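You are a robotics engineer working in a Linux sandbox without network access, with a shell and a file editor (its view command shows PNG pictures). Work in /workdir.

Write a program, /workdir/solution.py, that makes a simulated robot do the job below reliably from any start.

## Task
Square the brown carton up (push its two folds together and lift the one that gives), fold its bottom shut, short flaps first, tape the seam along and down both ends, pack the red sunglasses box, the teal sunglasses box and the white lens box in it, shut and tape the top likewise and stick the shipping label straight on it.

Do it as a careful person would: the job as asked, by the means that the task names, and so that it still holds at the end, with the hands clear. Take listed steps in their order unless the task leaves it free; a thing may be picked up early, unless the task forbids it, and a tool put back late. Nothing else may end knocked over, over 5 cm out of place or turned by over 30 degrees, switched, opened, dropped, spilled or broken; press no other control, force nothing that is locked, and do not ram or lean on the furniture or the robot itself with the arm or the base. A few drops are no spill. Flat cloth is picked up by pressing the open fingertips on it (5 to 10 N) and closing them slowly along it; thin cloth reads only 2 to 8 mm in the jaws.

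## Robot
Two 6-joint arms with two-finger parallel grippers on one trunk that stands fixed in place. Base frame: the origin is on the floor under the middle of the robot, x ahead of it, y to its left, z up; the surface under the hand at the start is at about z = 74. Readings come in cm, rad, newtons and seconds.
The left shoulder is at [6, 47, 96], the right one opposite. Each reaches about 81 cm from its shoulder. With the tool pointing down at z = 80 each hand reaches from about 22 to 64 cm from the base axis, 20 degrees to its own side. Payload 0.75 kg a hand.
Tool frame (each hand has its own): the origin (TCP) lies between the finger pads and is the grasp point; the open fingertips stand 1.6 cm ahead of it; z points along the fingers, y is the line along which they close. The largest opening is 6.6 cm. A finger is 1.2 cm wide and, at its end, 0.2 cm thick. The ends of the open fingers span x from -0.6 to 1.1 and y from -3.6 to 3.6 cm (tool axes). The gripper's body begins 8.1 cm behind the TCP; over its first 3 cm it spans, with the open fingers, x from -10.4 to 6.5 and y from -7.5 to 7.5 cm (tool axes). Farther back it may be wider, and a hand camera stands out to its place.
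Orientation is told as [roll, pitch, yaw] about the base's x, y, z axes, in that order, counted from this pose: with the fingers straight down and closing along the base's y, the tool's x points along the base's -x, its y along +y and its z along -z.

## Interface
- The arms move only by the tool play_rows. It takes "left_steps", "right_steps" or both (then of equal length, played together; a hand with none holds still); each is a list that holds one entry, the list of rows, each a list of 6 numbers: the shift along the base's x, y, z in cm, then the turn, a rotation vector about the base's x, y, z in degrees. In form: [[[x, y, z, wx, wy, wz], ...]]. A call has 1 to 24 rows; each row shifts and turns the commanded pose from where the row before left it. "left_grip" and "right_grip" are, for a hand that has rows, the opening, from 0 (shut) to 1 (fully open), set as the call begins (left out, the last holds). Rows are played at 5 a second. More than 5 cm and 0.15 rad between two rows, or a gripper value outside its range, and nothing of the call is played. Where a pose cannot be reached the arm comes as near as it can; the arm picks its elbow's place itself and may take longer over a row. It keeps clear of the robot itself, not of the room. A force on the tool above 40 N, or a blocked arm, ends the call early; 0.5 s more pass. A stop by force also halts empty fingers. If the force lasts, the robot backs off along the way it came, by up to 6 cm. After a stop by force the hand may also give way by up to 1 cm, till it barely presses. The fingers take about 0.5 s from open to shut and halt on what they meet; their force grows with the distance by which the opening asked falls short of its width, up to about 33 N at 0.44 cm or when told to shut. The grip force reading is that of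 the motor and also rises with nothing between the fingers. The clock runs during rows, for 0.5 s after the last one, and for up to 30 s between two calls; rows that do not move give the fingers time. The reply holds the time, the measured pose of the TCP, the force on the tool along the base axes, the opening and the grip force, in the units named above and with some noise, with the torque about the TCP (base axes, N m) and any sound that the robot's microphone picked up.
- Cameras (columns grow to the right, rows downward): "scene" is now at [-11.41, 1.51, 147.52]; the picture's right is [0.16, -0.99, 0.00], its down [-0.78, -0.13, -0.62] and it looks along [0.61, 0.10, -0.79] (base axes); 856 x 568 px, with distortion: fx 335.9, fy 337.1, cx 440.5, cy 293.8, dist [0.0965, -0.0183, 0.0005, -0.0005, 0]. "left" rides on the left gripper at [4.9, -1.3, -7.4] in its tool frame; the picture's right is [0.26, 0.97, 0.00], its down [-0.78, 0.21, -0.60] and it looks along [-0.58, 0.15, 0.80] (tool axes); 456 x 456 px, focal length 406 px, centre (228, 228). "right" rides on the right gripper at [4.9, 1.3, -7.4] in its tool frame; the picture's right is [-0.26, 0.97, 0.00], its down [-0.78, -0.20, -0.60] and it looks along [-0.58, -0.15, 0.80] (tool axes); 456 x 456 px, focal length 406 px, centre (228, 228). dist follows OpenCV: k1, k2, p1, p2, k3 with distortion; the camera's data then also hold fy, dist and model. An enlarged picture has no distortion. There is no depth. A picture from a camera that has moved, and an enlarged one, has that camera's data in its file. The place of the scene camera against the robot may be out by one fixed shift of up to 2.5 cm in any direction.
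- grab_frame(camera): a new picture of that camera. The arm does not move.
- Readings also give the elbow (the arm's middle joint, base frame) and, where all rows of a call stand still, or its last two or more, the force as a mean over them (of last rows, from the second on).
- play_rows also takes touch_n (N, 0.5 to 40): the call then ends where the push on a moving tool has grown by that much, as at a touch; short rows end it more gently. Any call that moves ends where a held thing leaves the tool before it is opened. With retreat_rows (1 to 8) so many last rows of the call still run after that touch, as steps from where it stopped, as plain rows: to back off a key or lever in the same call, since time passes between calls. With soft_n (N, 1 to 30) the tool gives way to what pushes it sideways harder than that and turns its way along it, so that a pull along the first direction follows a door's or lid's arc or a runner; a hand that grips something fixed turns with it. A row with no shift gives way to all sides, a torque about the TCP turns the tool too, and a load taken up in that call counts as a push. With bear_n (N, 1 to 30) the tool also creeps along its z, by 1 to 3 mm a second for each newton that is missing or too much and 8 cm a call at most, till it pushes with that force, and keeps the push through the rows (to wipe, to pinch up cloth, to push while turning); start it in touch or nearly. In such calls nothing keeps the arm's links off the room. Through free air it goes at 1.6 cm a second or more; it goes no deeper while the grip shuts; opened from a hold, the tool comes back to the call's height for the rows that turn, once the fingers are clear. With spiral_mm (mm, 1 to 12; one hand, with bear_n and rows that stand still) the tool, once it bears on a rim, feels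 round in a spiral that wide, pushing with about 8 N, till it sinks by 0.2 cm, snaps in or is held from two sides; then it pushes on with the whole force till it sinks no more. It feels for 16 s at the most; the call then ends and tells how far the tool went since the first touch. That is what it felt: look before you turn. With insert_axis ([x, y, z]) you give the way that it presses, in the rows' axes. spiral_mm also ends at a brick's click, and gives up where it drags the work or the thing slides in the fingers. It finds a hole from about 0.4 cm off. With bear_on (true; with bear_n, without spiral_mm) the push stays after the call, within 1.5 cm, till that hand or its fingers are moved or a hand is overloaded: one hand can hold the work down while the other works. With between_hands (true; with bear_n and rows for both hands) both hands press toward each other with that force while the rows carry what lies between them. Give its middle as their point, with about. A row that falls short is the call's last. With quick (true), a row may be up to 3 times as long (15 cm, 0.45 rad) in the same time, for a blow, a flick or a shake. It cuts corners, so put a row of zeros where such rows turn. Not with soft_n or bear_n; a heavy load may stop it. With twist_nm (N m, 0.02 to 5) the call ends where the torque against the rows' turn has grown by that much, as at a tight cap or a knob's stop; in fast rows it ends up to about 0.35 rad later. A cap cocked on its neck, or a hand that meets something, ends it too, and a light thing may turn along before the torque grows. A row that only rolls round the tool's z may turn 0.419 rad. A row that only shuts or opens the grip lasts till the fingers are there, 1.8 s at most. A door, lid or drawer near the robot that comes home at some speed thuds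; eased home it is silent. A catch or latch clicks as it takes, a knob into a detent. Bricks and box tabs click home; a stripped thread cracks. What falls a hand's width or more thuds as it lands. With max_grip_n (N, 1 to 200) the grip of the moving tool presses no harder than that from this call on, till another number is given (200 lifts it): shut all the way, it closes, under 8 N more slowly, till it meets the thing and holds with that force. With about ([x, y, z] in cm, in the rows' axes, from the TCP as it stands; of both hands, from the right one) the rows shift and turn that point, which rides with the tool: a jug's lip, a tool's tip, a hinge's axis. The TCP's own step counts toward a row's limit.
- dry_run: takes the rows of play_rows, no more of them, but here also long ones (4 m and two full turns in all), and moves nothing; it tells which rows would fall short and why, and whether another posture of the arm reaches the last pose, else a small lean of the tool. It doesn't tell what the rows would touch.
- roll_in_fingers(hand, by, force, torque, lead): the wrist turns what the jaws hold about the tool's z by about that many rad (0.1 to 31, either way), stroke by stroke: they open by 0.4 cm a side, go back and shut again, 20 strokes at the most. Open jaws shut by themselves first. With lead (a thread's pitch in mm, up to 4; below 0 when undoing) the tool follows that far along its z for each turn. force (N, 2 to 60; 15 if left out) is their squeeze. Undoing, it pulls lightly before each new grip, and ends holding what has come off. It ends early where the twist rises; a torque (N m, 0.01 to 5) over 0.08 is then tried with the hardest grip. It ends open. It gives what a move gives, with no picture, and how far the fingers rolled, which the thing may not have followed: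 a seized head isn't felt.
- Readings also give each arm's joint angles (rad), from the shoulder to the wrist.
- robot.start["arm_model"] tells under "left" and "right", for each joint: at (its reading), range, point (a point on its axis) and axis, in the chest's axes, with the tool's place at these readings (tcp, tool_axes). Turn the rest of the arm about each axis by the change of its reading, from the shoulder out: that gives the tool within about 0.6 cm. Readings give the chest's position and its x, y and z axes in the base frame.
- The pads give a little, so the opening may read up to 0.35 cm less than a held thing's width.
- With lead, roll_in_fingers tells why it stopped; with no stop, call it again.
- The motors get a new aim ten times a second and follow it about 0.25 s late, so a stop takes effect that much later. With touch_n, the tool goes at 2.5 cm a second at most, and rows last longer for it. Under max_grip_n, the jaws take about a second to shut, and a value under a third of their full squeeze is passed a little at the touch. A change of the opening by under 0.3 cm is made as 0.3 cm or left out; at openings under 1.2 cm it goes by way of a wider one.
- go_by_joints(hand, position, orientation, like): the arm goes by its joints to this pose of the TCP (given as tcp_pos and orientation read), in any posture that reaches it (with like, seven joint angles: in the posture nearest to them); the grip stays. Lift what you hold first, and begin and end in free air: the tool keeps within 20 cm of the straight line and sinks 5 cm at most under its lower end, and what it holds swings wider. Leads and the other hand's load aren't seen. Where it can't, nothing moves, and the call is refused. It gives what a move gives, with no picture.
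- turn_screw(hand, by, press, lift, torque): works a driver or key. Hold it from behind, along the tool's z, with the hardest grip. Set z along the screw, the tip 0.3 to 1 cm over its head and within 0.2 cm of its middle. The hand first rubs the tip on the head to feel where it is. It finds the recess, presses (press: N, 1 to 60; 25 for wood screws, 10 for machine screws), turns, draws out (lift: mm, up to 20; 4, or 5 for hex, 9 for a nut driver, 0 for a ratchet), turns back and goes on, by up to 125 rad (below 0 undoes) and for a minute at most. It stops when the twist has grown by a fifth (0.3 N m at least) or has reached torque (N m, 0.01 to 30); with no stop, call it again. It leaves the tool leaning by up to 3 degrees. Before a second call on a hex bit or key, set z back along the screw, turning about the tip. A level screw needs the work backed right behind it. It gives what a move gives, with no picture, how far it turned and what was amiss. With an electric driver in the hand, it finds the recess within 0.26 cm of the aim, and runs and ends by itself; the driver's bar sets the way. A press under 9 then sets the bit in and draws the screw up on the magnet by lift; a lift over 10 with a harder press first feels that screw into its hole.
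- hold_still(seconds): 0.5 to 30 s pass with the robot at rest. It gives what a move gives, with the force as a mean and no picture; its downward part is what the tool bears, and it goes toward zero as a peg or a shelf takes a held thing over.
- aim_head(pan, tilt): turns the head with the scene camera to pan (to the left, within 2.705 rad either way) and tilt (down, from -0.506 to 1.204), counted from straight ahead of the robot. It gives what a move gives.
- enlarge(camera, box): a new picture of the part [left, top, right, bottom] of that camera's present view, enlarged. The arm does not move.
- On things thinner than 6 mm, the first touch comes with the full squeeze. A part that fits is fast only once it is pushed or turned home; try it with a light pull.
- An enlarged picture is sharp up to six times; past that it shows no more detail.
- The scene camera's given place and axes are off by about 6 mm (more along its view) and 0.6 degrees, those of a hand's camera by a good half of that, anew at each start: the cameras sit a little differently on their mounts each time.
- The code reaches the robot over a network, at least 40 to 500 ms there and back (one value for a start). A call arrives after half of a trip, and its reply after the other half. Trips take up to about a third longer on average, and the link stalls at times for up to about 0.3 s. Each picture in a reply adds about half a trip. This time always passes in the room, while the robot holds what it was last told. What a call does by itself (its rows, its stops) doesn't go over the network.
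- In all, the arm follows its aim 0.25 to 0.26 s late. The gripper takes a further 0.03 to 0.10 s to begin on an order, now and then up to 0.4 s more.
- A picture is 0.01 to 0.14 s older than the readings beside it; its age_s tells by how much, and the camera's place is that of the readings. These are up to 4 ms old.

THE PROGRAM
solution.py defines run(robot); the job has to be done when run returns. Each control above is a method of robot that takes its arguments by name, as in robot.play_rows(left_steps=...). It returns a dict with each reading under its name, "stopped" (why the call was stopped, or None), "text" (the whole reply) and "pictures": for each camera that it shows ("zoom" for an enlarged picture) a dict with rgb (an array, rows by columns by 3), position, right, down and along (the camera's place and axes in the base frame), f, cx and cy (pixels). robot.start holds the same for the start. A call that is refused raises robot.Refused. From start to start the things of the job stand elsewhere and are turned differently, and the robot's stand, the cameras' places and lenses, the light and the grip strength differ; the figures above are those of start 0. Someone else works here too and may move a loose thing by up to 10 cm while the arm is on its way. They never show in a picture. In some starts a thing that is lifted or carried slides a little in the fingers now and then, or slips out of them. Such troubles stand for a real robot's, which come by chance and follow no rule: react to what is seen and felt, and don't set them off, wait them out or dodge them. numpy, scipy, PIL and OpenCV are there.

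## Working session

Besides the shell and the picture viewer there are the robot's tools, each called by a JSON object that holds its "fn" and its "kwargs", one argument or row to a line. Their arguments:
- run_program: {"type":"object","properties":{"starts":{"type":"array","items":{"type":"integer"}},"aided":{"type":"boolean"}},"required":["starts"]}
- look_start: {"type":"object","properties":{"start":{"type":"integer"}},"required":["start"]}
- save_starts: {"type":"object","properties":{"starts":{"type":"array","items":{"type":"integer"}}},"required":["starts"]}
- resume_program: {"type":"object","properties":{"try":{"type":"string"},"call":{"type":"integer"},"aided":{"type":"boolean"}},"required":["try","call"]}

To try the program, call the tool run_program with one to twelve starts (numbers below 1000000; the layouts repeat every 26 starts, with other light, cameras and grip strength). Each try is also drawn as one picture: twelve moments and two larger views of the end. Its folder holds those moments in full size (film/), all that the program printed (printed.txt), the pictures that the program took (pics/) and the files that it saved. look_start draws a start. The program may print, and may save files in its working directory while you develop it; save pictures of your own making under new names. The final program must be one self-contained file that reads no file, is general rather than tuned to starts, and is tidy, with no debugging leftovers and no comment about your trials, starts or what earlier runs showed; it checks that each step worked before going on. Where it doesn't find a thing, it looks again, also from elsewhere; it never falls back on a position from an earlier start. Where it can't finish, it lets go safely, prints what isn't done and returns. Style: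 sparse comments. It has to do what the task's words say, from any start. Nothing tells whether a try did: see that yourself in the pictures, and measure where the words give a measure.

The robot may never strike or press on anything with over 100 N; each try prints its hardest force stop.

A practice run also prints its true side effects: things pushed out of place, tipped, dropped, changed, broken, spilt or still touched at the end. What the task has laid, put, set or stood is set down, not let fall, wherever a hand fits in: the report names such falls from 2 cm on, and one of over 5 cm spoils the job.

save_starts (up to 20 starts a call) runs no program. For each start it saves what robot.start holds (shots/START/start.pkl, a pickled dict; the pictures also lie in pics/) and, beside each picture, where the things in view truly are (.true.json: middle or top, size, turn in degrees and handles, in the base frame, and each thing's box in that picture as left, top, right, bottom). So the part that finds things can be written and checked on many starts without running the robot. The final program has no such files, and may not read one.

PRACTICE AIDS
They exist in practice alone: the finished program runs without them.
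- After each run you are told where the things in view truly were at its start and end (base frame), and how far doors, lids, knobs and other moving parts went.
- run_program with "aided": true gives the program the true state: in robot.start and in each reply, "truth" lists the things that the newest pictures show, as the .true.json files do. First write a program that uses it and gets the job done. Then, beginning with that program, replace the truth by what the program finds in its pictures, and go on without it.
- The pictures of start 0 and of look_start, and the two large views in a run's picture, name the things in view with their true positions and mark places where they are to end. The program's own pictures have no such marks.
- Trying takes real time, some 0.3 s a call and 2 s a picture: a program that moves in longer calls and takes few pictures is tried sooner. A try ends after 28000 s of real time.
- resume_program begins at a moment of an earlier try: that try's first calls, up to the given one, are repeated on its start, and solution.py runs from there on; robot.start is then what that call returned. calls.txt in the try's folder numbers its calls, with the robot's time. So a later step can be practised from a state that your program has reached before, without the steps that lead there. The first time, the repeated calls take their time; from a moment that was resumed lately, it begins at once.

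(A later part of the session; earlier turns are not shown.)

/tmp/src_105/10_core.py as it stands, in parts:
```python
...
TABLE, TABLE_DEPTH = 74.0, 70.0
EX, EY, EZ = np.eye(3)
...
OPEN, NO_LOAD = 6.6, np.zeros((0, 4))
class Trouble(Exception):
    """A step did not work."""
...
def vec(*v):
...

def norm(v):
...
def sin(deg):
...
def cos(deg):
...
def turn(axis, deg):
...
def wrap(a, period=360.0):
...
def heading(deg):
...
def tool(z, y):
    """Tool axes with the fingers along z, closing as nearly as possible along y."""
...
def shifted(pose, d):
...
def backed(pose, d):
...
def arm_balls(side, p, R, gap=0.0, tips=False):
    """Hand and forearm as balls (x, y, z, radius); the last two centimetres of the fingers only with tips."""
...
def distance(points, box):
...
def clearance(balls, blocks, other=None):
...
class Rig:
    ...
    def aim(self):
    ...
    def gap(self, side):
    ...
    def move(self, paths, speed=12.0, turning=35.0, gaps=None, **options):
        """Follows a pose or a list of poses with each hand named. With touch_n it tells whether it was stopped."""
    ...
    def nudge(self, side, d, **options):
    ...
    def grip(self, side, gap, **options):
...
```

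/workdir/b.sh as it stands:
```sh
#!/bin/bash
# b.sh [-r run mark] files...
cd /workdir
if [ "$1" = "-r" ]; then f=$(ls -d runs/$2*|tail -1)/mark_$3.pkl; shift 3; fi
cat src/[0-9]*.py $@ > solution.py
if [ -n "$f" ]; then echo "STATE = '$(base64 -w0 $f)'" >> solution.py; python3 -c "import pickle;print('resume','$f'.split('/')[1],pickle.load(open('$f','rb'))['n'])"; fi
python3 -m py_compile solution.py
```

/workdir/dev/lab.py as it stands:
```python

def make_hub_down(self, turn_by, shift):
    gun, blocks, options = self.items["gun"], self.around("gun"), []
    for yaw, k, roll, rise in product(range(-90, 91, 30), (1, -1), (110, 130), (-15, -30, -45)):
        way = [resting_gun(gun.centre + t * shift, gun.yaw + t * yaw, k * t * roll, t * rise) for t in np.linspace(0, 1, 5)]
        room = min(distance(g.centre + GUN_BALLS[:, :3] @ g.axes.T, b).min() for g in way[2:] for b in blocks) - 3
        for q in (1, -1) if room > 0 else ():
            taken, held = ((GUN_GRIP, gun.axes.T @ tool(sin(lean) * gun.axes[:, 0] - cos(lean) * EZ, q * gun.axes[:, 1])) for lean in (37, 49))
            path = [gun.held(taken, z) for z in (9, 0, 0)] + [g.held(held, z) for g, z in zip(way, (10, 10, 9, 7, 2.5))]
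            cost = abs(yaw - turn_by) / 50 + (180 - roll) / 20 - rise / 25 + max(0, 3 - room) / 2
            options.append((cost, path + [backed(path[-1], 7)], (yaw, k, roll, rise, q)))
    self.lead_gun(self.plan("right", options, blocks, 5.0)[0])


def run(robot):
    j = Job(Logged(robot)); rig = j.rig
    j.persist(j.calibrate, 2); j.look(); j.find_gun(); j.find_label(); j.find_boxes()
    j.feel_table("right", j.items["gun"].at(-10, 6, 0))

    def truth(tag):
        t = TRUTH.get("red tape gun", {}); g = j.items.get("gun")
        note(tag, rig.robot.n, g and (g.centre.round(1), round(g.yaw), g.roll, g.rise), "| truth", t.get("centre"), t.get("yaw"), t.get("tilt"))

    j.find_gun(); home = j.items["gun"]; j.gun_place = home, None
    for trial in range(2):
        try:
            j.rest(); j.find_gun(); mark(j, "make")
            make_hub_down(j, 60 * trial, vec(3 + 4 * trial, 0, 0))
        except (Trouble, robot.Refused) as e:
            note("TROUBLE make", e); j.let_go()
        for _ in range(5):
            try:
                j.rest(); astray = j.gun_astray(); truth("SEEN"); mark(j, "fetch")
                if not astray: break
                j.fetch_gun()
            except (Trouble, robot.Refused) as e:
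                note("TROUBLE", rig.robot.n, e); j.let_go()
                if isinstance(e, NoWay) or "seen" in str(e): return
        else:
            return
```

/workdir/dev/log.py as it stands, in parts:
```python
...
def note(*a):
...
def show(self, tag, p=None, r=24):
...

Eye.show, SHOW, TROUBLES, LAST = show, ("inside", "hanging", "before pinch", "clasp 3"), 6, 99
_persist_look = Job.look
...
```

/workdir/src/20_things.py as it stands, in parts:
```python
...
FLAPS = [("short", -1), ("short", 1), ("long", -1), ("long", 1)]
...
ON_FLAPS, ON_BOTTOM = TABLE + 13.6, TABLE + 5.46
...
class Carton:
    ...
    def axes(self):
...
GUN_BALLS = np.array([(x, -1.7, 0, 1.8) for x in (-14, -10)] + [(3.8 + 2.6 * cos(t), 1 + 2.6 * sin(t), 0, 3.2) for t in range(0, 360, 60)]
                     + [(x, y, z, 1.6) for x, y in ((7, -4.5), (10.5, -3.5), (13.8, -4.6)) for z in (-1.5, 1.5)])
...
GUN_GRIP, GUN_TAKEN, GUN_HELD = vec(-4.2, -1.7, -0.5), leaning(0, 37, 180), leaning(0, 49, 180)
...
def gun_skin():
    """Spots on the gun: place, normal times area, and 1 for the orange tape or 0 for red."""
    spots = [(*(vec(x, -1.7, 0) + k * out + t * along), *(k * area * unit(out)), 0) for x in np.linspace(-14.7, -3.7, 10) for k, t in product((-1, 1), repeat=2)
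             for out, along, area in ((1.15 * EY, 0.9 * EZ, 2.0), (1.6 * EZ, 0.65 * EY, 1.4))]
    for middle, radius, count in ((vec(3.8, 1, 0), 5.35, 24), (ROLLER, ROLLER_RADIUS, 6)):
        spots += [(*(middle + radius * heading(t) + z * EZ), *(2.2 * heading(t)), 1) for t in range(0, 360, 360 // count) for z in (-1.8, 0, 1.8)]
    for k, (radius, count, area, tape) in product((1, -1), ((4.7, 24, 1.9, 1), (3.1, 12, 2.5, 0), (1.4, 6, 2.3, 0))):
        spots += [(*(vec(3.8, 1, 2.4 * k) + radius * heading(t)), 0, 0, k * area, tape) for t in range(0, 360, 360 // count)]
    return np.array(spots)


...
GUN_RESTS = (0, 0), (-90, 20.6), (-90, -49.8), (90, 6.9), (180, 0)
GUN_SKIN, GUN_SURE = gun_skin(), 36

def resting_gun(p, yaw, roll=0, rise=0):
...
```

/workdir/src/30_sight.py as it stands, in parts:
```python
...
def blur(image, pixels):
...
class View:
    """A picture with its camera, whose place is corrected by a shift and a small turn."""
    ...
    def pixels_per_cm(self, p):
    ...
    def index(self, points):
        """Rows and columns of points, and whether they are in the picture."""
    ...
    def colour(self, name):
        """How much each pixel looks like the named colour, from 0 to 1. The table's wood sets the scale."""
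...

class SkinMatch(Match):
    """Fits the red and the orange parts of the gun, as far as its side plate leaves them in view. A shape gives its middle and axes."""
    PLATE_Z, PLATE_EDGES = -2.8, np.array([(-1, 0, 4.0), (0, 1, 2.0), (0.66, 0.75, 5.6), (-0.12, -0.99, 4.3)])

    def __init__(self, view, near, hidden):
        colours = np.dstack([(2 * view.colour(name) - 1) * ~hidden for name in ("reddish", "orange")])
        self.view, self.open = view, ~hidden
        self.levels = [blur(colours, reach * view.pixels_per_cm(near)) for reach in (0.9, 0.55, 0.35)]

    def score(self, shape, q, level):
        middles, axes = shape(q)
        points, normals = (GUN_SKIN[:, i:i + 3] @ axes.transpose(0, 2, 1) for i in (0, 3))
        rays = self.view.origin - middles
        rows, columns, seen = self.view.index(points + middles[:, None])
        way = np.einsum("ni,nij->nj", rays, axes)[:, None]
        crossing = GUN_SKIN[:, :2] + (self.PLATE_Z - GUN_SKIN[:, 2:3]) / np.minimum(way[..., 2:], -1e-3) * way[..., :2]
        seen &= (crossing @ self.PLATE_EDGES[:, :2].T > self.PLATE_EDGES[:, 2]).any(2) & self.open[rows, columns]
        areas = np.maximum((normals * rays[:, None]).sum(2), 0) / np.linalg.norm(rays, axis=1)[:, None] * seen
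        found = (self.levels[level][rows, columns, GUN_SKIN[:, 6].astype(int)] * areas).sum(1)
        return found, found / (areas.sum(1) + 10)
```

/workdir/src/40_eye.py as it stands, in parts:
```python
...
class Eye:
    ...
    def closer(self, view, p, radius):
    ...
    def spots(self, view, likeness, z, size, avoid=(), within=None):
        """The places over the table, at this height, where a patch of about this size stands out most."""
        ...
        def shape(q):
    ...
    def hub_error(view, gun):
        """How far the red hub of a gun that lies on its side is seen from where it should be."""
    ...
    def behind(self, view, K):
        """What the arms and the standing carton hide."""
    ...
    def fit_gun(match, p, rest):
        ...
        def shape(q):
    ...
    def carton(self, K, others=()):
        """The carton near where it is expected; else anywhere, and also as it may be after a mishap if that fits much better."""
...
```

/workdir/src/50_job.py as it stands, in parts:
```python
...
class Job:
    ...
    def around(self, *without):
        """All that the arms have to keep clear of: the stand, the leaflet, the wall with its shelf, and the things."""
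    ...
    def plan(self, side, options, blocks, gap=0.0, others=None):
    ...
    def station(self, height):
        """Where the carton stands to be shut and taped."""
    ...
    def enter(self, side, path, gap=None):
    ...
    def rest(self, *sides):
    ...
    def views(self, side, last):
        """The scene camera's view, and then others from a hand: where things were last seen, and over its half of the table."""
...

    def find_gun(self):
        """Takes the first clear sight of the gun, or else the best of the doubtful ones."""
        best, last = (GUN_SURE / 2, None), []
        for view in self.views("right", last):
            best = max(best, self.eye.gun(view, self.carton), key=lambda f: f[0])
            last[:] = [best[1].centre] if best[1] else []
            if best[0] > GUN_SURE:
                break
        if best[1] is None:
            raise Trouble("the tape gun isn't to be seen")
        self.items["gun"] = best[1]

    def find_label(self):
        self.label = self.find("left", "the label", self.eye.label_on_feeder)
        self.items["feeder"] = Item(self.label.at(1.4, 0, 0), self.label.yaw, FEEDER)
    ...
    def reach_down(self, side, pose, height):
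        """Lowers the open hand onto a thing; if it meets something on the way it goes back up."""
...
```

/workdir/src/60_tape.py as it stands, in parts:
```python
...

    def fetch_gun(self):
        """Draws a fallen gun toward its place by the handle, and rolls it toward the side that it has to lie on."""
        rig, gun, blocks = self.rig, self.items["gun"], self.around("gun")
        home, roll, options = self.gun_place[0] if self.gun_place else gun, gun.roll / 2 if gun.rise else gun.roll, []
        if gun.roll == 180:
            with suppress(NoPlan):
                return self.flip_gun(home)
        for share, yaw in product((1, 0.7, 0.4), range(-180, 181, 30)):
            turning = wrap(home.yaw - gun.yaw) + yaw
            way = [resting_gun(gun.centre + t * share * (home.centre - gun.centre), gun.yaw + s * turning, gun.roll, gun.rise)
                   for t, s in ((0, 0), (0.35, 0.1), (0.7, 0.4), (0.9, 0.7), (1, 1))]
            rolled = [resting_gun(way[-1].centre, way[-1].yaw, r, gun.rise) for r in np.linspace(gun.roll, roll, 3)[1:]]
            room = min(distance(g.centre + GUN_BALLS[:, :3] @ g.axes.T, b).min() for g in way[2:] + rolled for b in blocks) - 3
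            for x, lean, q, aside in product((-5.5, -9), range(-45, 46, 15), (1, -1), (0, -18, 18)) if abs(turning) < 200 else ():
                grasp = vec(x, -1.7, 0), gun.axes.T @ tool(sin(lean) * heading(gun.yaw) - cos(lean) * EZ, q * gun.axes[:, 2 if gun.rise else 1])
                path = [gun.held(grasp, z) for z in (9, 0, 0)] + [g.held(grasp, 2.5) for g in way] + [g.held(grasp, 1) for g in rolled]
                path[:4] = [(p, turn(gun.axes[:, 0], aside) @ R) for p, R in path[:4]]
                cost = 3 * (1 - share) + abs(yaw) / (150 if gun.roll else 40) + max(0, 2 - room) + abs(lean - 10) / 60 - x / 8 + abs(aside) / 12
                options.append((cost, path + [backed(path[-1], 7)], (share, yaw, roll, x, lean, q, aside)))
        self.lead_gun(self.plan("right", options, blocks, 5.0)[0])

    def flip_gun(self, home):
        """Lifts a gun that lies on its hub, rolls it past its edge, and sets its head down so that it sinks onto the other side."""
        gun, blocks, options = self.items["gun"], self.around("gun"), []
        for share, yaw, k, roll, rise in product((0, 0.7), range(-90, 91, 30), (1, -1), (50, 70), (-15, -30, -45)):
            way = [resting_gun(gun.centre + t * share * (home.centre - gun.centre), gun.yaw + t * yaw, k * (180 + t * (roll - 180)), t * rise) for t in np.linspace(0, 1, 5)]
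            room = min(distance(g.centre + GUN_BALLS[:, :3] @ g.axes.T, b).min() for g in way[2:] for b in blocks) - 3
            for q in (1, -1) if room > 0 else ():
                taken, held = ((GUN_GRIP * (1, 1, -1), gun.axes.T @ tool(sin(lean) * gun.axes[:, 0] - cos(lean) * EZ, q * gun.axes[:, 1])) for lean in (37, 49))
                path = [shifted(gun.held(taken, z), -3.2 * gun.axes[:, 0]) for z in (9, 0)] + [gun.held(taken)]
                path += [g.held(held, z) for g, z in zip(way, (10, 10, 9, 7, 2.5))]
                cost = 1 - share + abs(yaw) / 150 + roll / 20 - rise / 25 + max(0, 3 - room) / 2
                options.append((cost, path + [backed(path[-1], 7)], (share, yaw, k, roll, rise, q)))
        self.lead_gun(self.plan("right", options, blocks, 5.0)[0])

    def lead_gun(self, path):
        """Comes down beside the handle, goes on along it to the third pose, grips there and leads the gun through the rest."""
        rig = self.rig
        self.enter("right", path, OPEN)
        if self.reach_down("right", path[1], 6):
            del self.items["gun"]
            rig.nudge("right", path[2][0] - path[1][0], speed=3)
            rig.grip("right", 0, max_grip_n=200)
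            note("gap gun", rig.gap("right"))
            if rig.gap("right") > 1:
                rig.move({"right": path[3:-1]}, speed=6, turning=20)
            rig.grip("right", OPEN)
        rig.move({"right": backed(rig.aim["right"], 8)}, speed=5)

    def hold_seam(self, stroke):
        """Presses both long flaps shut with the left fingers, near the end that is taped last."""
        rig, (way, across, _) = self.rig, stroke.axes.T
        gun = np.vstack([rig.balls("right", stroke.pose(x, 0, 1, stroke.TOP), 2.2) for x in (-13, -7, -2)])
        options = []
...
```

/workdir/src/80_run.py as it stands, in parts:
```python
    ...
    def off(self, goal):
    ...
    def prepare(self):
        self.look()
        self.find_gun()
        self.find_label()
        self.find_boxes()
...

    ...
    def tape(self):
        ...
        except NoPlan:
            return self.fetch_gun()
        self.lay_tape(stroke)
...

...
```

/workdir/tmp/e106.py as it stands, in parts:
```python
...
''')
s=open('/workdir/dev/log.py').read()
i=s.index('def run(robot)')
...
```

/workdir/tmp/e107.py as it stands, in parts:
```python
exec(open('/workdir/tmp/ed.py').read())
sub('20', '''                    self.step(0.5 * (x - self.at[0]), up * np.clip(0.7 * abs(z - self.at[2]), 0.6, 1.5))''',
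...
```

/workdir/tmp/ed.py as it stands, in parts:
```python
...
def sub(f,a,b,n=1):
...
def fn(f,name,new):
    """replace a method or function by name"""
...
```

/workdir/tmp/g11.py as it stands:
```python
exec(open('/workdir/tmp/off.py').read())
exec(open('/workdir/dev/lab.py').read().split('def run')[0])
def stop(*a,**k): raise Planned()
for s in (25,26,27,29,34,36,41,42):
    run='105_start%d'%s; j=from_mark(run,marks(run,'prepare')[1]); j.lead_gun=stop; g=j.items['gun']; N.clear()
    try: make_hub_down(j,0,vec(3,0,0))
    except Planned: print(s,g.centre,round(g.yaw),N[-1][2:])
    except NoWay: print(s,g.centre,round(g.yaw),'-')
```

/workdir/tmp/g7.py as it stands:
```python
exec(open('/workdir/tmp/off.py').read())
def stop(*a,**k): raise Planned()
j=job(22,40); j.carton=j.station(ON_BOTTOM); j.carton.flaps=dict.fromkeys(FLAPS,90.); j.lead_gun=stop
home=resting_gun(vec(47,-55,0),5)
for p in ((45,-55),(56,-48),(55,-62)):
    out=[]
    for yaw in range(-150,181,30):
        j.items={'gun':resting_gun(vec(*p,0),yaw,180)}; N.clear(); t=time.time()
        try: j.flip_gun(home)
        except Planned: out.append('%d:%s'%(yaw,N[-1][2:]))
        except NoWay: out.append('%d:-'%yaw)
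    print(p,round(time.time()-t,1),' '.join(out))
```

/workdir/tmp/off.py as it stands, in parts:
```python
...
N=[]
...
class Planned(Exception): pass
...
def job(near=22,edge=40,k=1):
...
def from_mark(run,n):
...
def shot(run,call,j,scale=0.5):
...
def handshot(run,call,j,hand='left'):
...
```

View /workdir/tmp/m.png

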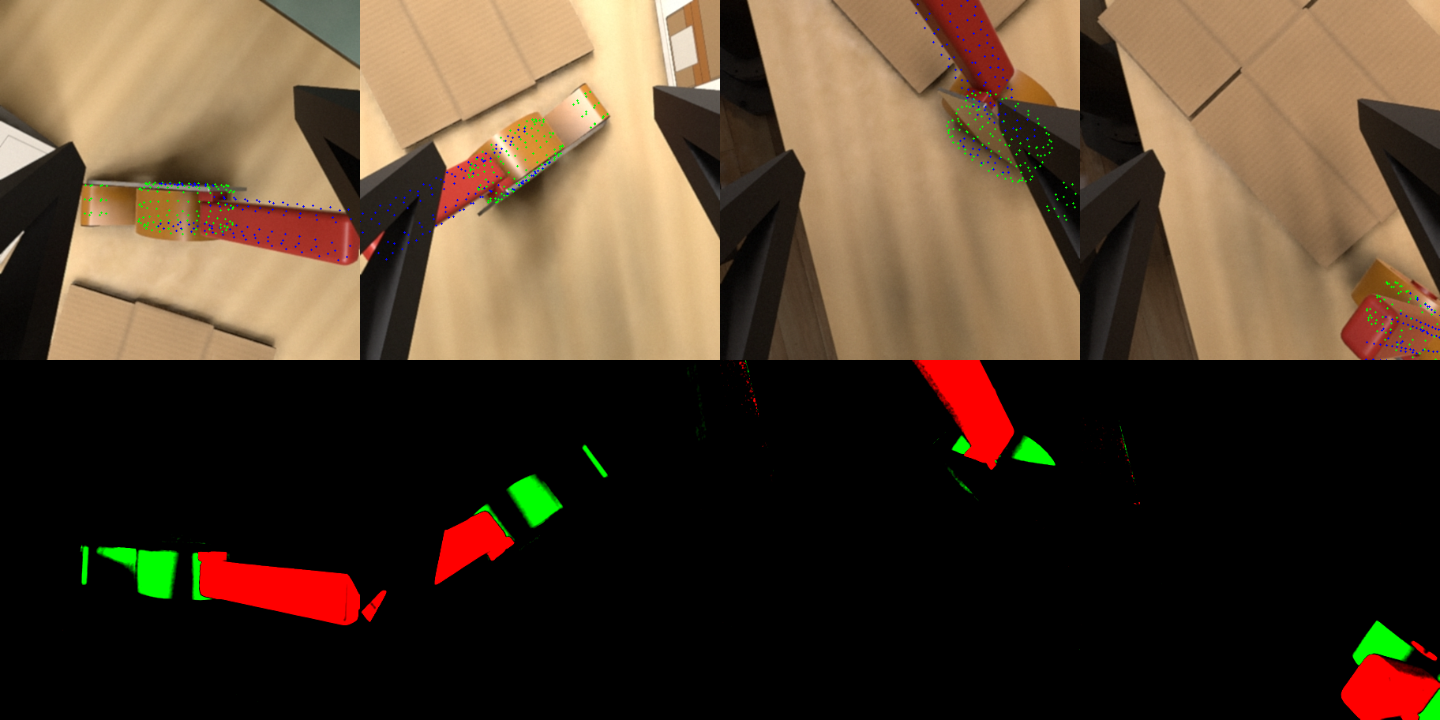

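```bash
cd /workdir && cat > tmp/e108.py <<'EOF'
exec(open('/workdir/tmp/ed.py').read())
import re
p='/workdir/src/30_sight.py'; s=open(p).read()
i=s.index('class SkinMatch'); 
print(repr(s[i:][-300:]))
s=s[:i]+'''class SkinMatch(Match):
    """Fits the red and the orange parts of the gun, as far as its side plate leaves them in view, to this view and to earlier ones.

    A shape gives its middle and axes."""
    PLATE_Z, PLATE_EDGES = -2.8, np.array([(-1, 0, 4.0), (0, 1, 2.0), (0.66, 0.75, 5.6), (-0.12, -0.99, 4.3)])

    def __init__(self, view, near, hidden, earlier=()):
        colours = np.dstack([view.colour(name) for name in ("reddish", "orange")])
        colours = (2 * colours - 1 + 0.6 * colours[..., ::-1]) * ~hidden[..., None]
        self.view, self.open, self.earlier = view, ~hidden, list(earlier)
        self.levels = [blur(colours, reach * view.pixels_per_cm(near)) for reach in (0.9, 0.55, 0.35)]

    def agreement(self, middles, axes, level):
        points, normals = (GUN_SKIN[:, i:i + 3] @ axes.transpose(0, 2, 1) for i in (0, 3))
        rays = self.view.origin - middles
        rows, columns, seen = self.view.index(points + middles[:, None])
        way = np.einsum("ni,nij->nj", rays, axes)[:, None]
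        crossing = GUN_SKIN[:, :2] + (self.PLATE_Z - GUN_SKIN[:, 2:3]) / np.minimum(way[..., 2:], -1e-3) * way[..., :2]
        seen &= (crossing @ self.PLATE_EDGES[:, :2].T > self.PLATE_EDGES[:, 2]).any(2) & self.open[rows, columns]
        areas = np.maximum((normals * rays[:, None]).sum(2), 0) / np.linalg.norm(rays, axis=1)[:, None] * seen
        return (self.levels[level][rows, columns, GUN_SKIN[:, 6].astype(int)] * areas).sum(1), areas.sum(1)

    def score(self, shape, q, level):
        found, area = np.sum([match.agreement(*shape(q), level) for match in self.earlier + [self]], axis=0)
        return found, found / (area + 10)
'''
open(p,'w').write(s)
sub('20', '''    for middle, radius, count in ((vec(3.8, 1, 0), 5.35, 24)''', '''    spots += [(-15.3, -1.7, z, -3.6, 0, 0, 0) for z in (-0.8, 0.8)]
    for middle, radius, count in ((vec(3.8, 1, 0), 5.35, 24)''')
fn('40', 'gun', '''
    def gun(self, view, K, matches, seeds):
        """The best fit of the tape gun, however it lies, after its score. The matches keep what the views have shown."""
        best = 0, None
        for p in self.spots(view, view.colour("orange") * ~self.behind(view, K), TABLE + 4, 9)[:3] + seeds:
            close = self.closer(view, p, 28)
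            match = SkinMatch(close, p, self.behind(close, K), [m for m in matches if norm(m.view.origin - close.origin) > 1])
            fits = [self.fit_gun(match, p, rest) for rest in GUN_RESTS]
            score, share, gun = max(fits, key=lambda f: f[0])
            note("gun", gun.centre, round(gun.yaw, 1), gun.roll, gun.rise, [(round(f[0]), round(f[1], 2)) for f in fits])
            error = self.hub_error(close, gun)
            gun.centre += error * (norm(error) < 1.5)
            if min(score, 140 * share) > best[0]:
                best, matches[:] = (min(score, 140 * share), gun), match.earlier + [match]
            if best[0] > GUN_SURE:
                break
        return best
''')
fn('50', 'find_gun', '''
    def find_gun(self):
        """Adds views until they show clearly how the gun lies."""
        matches, last, gun = [], [], None
        for view in self.views("right", last):
            score, seen = self.eye.gun(view, self.carton, matches, last)
            if score > GUN_SURE / 4:
                gun, last[:] = seen, [seen.centre]
            if score * max(1, 0.8 * len(matches)) > GUN_SURE:
                break
        if gun is None:
            raise Trouble("the tape gun isn't to be seen")
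        self.items["gun"] = gun
''')
sub('20', 'GUN_SKIN, GUN_SURE = gun_skin(), 36', 'GUN_SKIN, GUN_SURE = gun_skin(), 70')
fn('60', 'fetch_gun', '''
    def fetch_gun(self):
        """Draws a fallen gun toward its place by the handle, and rolls it toward the side that it has to lie on."""
        gun, blocks, grasps, options = self.items["gun"], self.around("gun"), [], []
        home, roll, rise = self.gun_place[0] if self.gun_place else gun, gun.roll / 2 if gun.rise else gun.roll, max(gun.rise, 0)
        if gun.roll == 180:
            with suppress(NoPlan):
                return self.flip_gun(home)
        for x, lean, q, aside in product((-5.5, -9), range(-45, 38, 15), (1, -1), (0, -18, 18)):
            R = tool(sin(lean + gun.rise) * heading(gun.yaw) - cos(lean + gun.rise) * EZ, q * gun.axes[:, 2 if gun.rise else 1])
            grasp, skew = ((vec(x, -1.7, 0), gun.axes.T @ turn(gun.axes[:, 0], t) @ R) for t in (0, aside))
            if clearance(arm_balls("right", *gun.held(skew), OPEN), gun.blocks()[1:]) > 0:
                grasps.append((abs(lean - 10) / 60 - x / 8 + abs(aside) / 12 + 1.5 * self.done.count((x, lean, q)), grasp, skew, (x, lean, q)))
        for share, yaw in product((1, 0.7, 0.4), range(-180, 181, 30)):
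            turning = wrap(home.yaw - gun.yaw) + yaw
            way = [resting_gun(gun.centre + t * share * (home.centre - gun.centre), gun.yaw + s * turning, gun.roll, gun.rise + t * (rise - gun.rise))
                   for t, s in ((0, 0), (0.35, 0.1), (0.7, 0.4), (0.9, 0.7), (1, 1))]
            rolled = [resting_gun(way[-1].centre, way[-1].yaw, r, rise) for r in np.linspace(gun.roll, roll, 3)[1:]]
            room = min(distance(g.centre + GUN_BALLS[:, :3] @ g.axes.T, b).min() for g in way[2:] + rolled for b in blocks) - 3
            for cost, grasp, skew, name in grasps if abs(turning) < 200 else ():
                path = [gun.held(skew, z) for z in (9, 0, 0, 2.5)] + [g.held(grasp, 2.5) for g in way[1:]] + [g.held(grasp, 1) for g in rolled]
                cost += 3 * (1 - share) + abs(yaw) / (150 if gun.roll else 40) + max(0, 2 - room)
                options.append((cost, path + [backed(path[-1], 7)], name))
        path, name = self.plan("right", options, blocks, 5.0)
        if not self.lead_gun(path):
            self.done.append(name)
''')
fn('60', 'flip_gun', '''
    def flip_gun(self, home):
        """Raises the handle of a gun that lies on its hub, and rolls it on its head past the edge, so that it sinks onto the other side."""
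        gun, blocks, options = self.items["gun"], self.around("gun"), []
        for share, yaw, k, roll, rise in product((0, 0.7), range(-90, 91, 30), (1, -1), (25, 38, 50), (-12, -22, -32)):
            way = [resting_gun(gun.centre + s * share * (home.centre - gun.centre), gun.yaw + s * yaw, k * (180 + t * (roll - 180)), t * rise)
                   for s, t in ((0, 0), (0.5, 0.25), (0.9, 0.5), (1, 0.75), (1, 1))]
            room = min(distance(g.centre + GUN_BALLS[:, :3] @ g.axes.T, b).min() for g in way[2:] for b in blocks) - 3
            for q in (1, -1) if room > 0 else ():
                taken, held = ((GUN_GRIP * (1, 1, -1), gun.axes.T @ tool(sin(lean) * gun.axes[:, 0] - cos(lean) * EZ, q * gun.axes[:, 1])) for lean in (37, 47))
                path = [shifted(gun.held(taken, z), -3.2 * gun.axes[:, 0]) for z in (9, 0)] + [gun.held(taken)]
                path += [g.held(held, z) for g, z in zip(way, (4, 4, 2.5, 1, 0.5))]
                cost = 1 - share + abs(yaw) / 150 + 6 * (1 - way[-1].axes[2, 2]) + max(0, 3 - room) / 2
                options.append((cost, path + [backed(path[-1], 7)], (share, yaw, k, roll, rise, q)))
        self.lead_gun(self.plan("right", options, blocks, 5.0)[0])
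''')
fn('60', 'lead_gun', '''
    def lead_gun(self, path):
        """Comes down beside the handle, goes on along it to the third pose, grips there and leads the gun through the rest."""
        rig, held = self.rig, False
        self.enter("right", path, OPEN)
        if self.reach_down("right", path[1], 6):
            del self.items["gun"]
            rig.nudge("right", path[2][0] - path[1][0], speed=3)
            rig.grip("right", 0, max_grip_n=200)
            note("gap gun", rig.gap("right"))
            held = 1 < rig.gap("right") < 4.2
            if held:
                rig.move({"right": path[3:-1]}, speed=6, turning=20)
                self.eye.show("led", path[-2][0], 24)
            rig.grip("right", OPEN)
        rig.move({"right": backed(rig.aim["right"], 8)}, speed=5)
        return held
''')
EOF
python3 tmp/e108.py; grep -n "eye.gun(\|GUN_SURE" src/*.py; python3 tmp/g7.py 2>&1 | cut -c1-700
```

```text
'ES[:, 2]).any(2) & self.open[rows, columns]\n        areas = np.maximum((normals * rays[:, None]).sum(2), 0) / np.linalg.norm(rays, axis=1)[:, None] * seen\n        found = (self.levels[level][rows, columns, GUN_SKIN[:, 6].astype(int)] * areas).sum(1)\n        return found, found / (areas.sum(1) + 10)\n'
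src/20_things.py:139:GUN_SKIN, GUN_SURE = gun_skin(), 70
src/40_eye.py:200:            if best[0] > GUN_SURE:
src/50_job.py:121:            score, seen = self.eye.gun(view, self.carton, matches, last)
src/50_job.py:122:            if score > GUN_SURE / 4:
src/50_job.py:124:            if score * max(1, 0.8 * len(matches)) > GUN_SURE:
(45, -55) 2.0 -150:(0.78, (0.7, 90, -1, 25, -32, 1)) -120:(1.9, (0.7, 90, 1, 38, -22, 1)) -90:(1.9, (0.7, 60, 1, 38, -22, 1)) -60:(1.9, (0.7, 30, 1, 38, -22, 1)) -30:(1.9, (0.7, 0, 1, 38, -22, 1)) 0:(1.08, (0.7, 60, 1, 25, -32, 1)) 30:(2.0, (0.7, 30, 1, 25, -32, 1)) 60:(2.0, (0.7, 0, 1, 25, -32, 1)) 90:(2.0, (0.7, -30, 1, 25, -32, 1)) 120:(1.44, (0.7, -60, 1, 25, -32, 1)) 150:(0.32, (0.7, -60, 1, 25, -32, 1)) 180:-
(56, -48) 2.8 -150:- -120:- -90:(1.21, (0.7, 30, -1, 25, -32, 1)) -60:(1.62, (0.7, 30, 1, 25, -32, -1)) -30:(1.62, (0.7, 0, 1, 25, -32, -1)) 0:(0.18, (0.7, 60, 1, 25, -32, -1)) 30:(2.0, (0.7, 30, 1, 25, -32, 1)) 60:(2.0, (0.7, 0, 1, 25, -32, 1)) 90:(1.69, (0.7, -30, 1, 25, -32, 1)) 120:- 150:- 180:-
(55, -62) 2.9 -150:- -120:- -90:(1.9, (0.7, 60, 1, 38, -22, 1)) -60:(1.9, (0.7, 30, 1, 38, -22, 1)) -30:(1.35, (0.7, 0, 1, 25, -32, -1)) 0:(1.42, (0.7, 60, 1, 25, -32, 1)) 30:(2.0, (0.7, 30, 1, 25, -32, 1)) 60:(2.0, (0.7, 0, 1, 25, -32, 1)) 90:(0.23, (0.7, 0, 1, 25, -32, 1)) 120:- 150:- 180:-
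```

```bash
cd /workdir && grep -hE "^ *gun " runs/105_start*/notes.txt | python3 -c "
import sys,re
S=[]
for l in sys.stdin:
    f=eval(l[l.index('[('):]); b=max(f); S.append((b[0],b[1],f.index(b)))
import numpy as np
print(len(S)); print(sorted((s for s in S if s[0]<85)))"
cat > tmp/g15.py <<'EOF'
exec(open('/workdir/tmp/off.py').read())
import re,os
def hv(run,h,j):
    p=handshot(run,h,j,'right'); return View(p,np.zeros(6),0.7)
for run,n in (('106_start26',129),('106_start26',162),('106_start26',178),('106_start26',196),('106_start36',179),('106_start27',122),('106_start36',119),('106_start27',192),('106_start27',226),('106_start25',138)):
    d='/workdir/runs/'+run; log=open(d+'/log.txt').read().splitlines()
    scenes=[int(l.split()[0]) for l in log if re.match(r"\d+ grab_ \{'camera': 'scene",l)]
    j=from_mark(run,n); c=max(s for s in scenes if s<n); E=j.eye
    print(run,n,[l.split('truth')[1].strip() for l in open(d+'/notes.txt') if 'SEEN %d'%n in l])
    z=shot(run,c,j); E.closer=lambda v,p,r: z if v.whole else v
    E.behind=lambda v,K: (ndimage.binary_dilation(v.colour("black") > 0.7, iterations=3) if v.origin[0]>0 else np.zeros(v.rgb.shape[:2],bool))
    views=[View(handshot(run,c,j,'scene'),E.correction)]+[hv(run,int(x.split()[0]),j) for x in log if re.match(r"\d+ grab_ \{'camera': 'right",x) and c<int(x.split()[0])<=n]
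    matches,last=[],[]
    for v in views:
        N.clear(); t=time.time(); s,g=E.gun(v,j.carton,matches,last)
        if s>GUN_SURE/4: last[:]=[g.centre]
        print('    %.1fs'%(time.time()-t),round(s),len(matches),g and (g.centre,round(g.yaw),g.roll,g.rise),[x[-1] for x in N if g and x[1] is g.centre])
EOF
python3 tmp/g15.py
```

```text
149
[(2, 0.05, 3), (3, 0.15, 0), (3, 0.16, 0), (3, 0.16, 0), (3, 0.16, 0), (3, 0.17, 0), (3, 0.19, 0), (4, 0.2, 0), (4, 0.2, 0), (4, 0.2, 0), (4, 0.21, 0), (4, 0.21, 0), (4, 0.21, 0), (15, 0.14, 3), (15, 0.14, 3), (15, 0.15, 3), (15, 0.15, 3), (15, 0.15, 3), (15, 0.15, 3), (16, 0.15, 3), (24, 0.2, 1), (26, 0.21, 1), (61, 0.55, 2), (63, 0.54, 3), (63, 0.54, 3), (64, 0.54, 3), (64, 0.55, 3), (65, 0.56, 0), (77, 0.56, 0)]
106_start26 129 ['[54.6, -42.4, 82.7] 32.0 90']
    1.1s 100 1 (array([ 54.7, -42.3,  82.9]), 29, -90, -49.8) [[(45, 0.29), (39, 0.32), (105, 0.71), (23, 0.21), (25, 0.28)]]
    2.1s 81 2 (array([ 54.6, -42.3,  82.9]), 28, -90, -49.8) [[(-13, -0.05), (37, 0.15), (135, 0.58), (40, 0.17), (-14, -0.09)]]
106_start26 162 ['[45.4, -38.1, 82.7] -18.0 90']
    1.1s 36 1 (array([ 45.6, -38.3,  82.9]), -18, -90, -49.8) [[(-30, -0.22), (18, 0.19), (36, 0.34), (3, 0.04), (-7, -0.08)]]
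    4.0s 43 2 (array([ 45.5, -38.1,  82.9]), -19, -90, -49.8) [[(-43, -0.19), (-9, -0.05), (57, 0.31), (-13, -0.08), (-12, -0.07)]]
106_start26 178 ['[47.0, -38.3, 82.7] 0.0 90']
    1.1s 73 1 (array([ 47. , -38.3,  82.9]), 0, -90, -49.8) [[(9, 0.06), (20, 0.18), (73, 0.59), (11, 0.08), (6, 0.06)]]
    4.1s 56 2 (array([ 47. , -38.3,  82.9]), -2, -90, -49.8) [[(-37, -0.15), (-16, -0.07), (84, 0.4), (14, 0.06), (-23, -0.14)]]
    6.0s 49 3 (array([ 46.9, -38.3,  82.9]), -1, -90, -49.8) [[(-47, -0.15), (15, 0.05), (98, 0.35), (7, 0.03), (-10, -0.04)]]
106_start26 196 ['[48.7, -38.0, 82.7] 26.0 90']
    1.0s 97 1 (array([ 48.7, -38. ,  82.9]), 24, -90, -49.8) [[(39, 0.25), (43, 0.34), (99, 0.69), (25, 0.21), (18, 0.18)]]
    4.2s 64 2 (array([ 48.6, -37.9,  82.9]), 24, -90, -49.8) [[(-25, -0.1), (-3, -0.01), (103, 0.46), (0, 0.0), (-29, -0.18)]]
    3.0s 49 3 (array([ 48.6, -38. ,  82.9]), 23, -90, -49.8) [[(-51, -0.15), (-38, -0.12), (101, 0.35), (-46, -0.15), (-26, -0.13)]]
106_start36 179 ['[48.7, -50.3, 82.7] -49.0 90']
    1.1s 6 1 (array([ 50.1, -50. ,  82.9]), -44, -90, -49.8) [[(-53, -0.4), (3, 0.03), (6, 0.07), (-6, -0.06), (-24, -0.27)]]
    2.0s 2 2 (array([ 50.3, -49.6,  82.9]), -44, -90, -49.8) [[(-77, -0.41), (-46, -0.31), (2, 0.01), (-44, -0.31), (-36, -0.22)]]
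    3.2s 0 2 None []
    3.1s 0 2 None []
    3.1s 19 3 (array([ 49.8, -49.5,  82.9]), -45, -90, -49.8) [[(-97, -0.62), (-44, -0.25), (27, 0.13), (-20, -0.1), (-57, -0.33)]]
106_start27 122 ['[38.5, -57.1, 78.9] -22.0 90']
    2.1s 67 1 (array([ 38.3, -57.1,  78.9]), -22, -90, 20.6) [[(11, 0.08), (67, 0.57), (36, 0.32), (47, 0.47), (6, 0.17)]]
106_start36 119 ['[50.7, -51.3, 76.9] -31.0 180']
    3.1s 49 1 (array([ 51.9, -51.3,  76.9]), -31, 180, 0) [[(-23, -0.16), (-18, -0.21), (-12, -0.56), (-19, -0.16), (49, 0.5)]]
106_start27 192 ['[45.9, -52.6, 76.7] 61.0 176']
    1.1s 63 1 (array([ 45.8, -52.5,  76.9]), 58, 180, 0) [[(-3, -0.02), (-14, -0.16), (-12, -0.13), (-7, -0.06), (63, 0.54)]]
106_start27 226 ['[34.8, -51.6, 78.5] 16.0 90']
    1.0s 100 1 (array([ 34.3, -51.4,  78.9]), 11, -90, 20.6) [[(54, 0.35), (108, 0.72), (39, 0.3), (62, 0.52), (20, 0.19)]]
106_start25 138 ['[47.3, -48.2, 76.9] 8.0 0']
    1.0s 91 1 (array([ 46.7, -48.5,  76.9]), 9, 0, 0) [[(106, 0.65), (35, 0.21), (15, 0.16), (18, 0.14), (50, 0.42)]]
```

```bash
cd /workdir && python3 - <<'EOF'
exec(open('/workdir/tmp/ed.py').read())
sub('50', '''            if score > GUN_SURE / 4:
                gun, last[:] = seen, [seen.centre]
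''', '''            last[:] = [seen.centre] if seen else last
            gun = seen if score > GUN_SURE / 4 else gun
''')
sub('dev/lab.py', 'def make_hub_down(self, turn_by, shift):', 'def make_hub_down(self, turn_by, shift, trial=1):')
sub('dev/lab.py', 'product(range(-90, 91, 30), (1, -1), (110, 130), (-15, -30, -45))', '(product(range(-90, 91, 30), (1, -1), (130, 142, 155), (-12, -22, -32)) if trial else product(range(-90, 91, 30), (-1,), (95,), (-45,)))')
sub('dev/lab.py', 'zip(way, (10, 10, 9, 7, 2.5))', 'zip(way, (4, 4, 2.5, 1, 0.5))')
sub('dev/lab.py', '(180 - roll) / 20 - rise / 25 +', '6 * (1 + way[-1].axes[2, 2]) +')
sub('dev/lab.py', 'for trial in range(2):', 'for trial in (1, 0, 2):')
sub('dev/lab.py', 'make_hub_down(j, 60 * trial, vec(3 + 4 * trial, 0, 0))', 'make_hub_down(j, (0, -30, 60)[trial], vec(3 + 2 * trial, -3, 0), trial)')
sub('dev/log.py', '"clasp 3")', '"clasp 3", "led")')
EOF
./b.sh dev/log.py dev/lab.py && python3 tmp/g11.py && cat > tmp/g16.py <<'EOF'
exec(open('/workdir/tmp/off.py').read())
def stop(*a,**k): raise Planned()
j=job(22,40); j.carton=j.station(ON_BOTTOM); j.carton.flaps=dict.fromkeys(FLAPS,90.); j.lead_gun=stop
j.gun_place=resting_gun(vec(47,-55,0),5),None
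for rest in GUN_RESTS[:4]:
  for p in ((45,-55),(57,-48)):
    out=[]
    for yaw in range(-150,181,30):
        j.items={'gun':resting_gun(vec(*p,0),yaw,*rest)}; N.clear(); t=time.time()
        try: j.fetch_gun()
        except Planned: out.append('%d:%.1f'%(yaw,N[-1][2]))
        except NoWay: out.append('%d:-'%yaw)
    print(rest,p,round(time.time()-t,1),' '.join(out))
EOF
python3 tmp/g16.py
```

```text
25 [ 46.8 -47.9  76.9] 9 (1.25, (0, 1, 142, -22, -1))
26 [ 45.6 -36.6  76.9] 0 (1.19, (0, -1, 130, -32, 1))
27 [ 45.2 -54.1  76.9] 6 (1.81, (0, 1, 130, -32, -1))
29 [ 47.  -55.7  76.9] -11 (0.17, (-60, 1, 155, -32, 1))
34 [ 45.9 -63.   76.9] 18 (2.0, (0, 1, 142, -32, 1))
36 [ 50.  -54.5  76.9] 16 (2.0, (0, 1, 155, -32, 1))
41 [ 41.3 -41.9  76.9] 9 (0.23, (0, 1, 142, -32, 1))
42 [ 42.7 -66.9  76.9] 10 (2.0, (0, 1, 130, -32, 1))
(0, 0) (45, -55) 0.1 -150:2.0 -120:2.0 -90:2.0 -60:2.0 -30:2.0 0:2.0 30:2.0 60:2.0 90:2.0 120:2.0 150:2.0 180:2.0
(0, 0) (57, -48) 0.2 -150:2.0 -120:2.0 -90:2.0 -60:2.0 -30:2.0 0:2.0 30:2.0 60:2.0 90:2.0 120:2.0 150:2.0 180:1.0
(-90, 20.6) (45, -55) 0.2 -150:2.0 -120:2.0 -90:2.0 -60:2.0 -30:2.0 0:2.0 30:2.0 60:2.0 90:2.0 120:1.9 150:1.9 180:1.9
(-90, 20.6) (57, -48) 0.3 -150:1.1 -120:1.8 -90:2.0 -60:2.0 -30:2.0 0:1.8 30:2.0 60:2.0 90:1.9 120:1.7 150:1.1 180:0.7
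(-90, -49.8) (45, -55) 0.3 -150:2.0 -120:2.0 -90:2.0 -60:2.0 -30:2.0 0:2.0 30:2.0 60:2.0 90:2.0 120:2.0 150:1.9 180:2.0
(-90, -49.8) (57, -48) 0.1 -150:2.0 -120:2.0 -90:2.0 -60:2.0 -30:1.4 0:1.0 30:1.4 60:2.0 90:2.0 120:2.0 150:2.0 180:2.0
(90, 6.9) (45, -55) 0.5 -150:2.0 -120:2.0 -90:2.0 -60:2.0 -30:2.0 0:2.0 30:2.0 60:2.0 90:2.0 120:2.0 150:2.0 180:2.0
(90, 6.9) (57, -48) 1.0 -150:0.8 -120:1.6 -90:2.0 -60:2.0 -30:2.0 0:2.0 30:1.8 60:2.0 90:2.0 120:1.5 150:0.9 180:-
```

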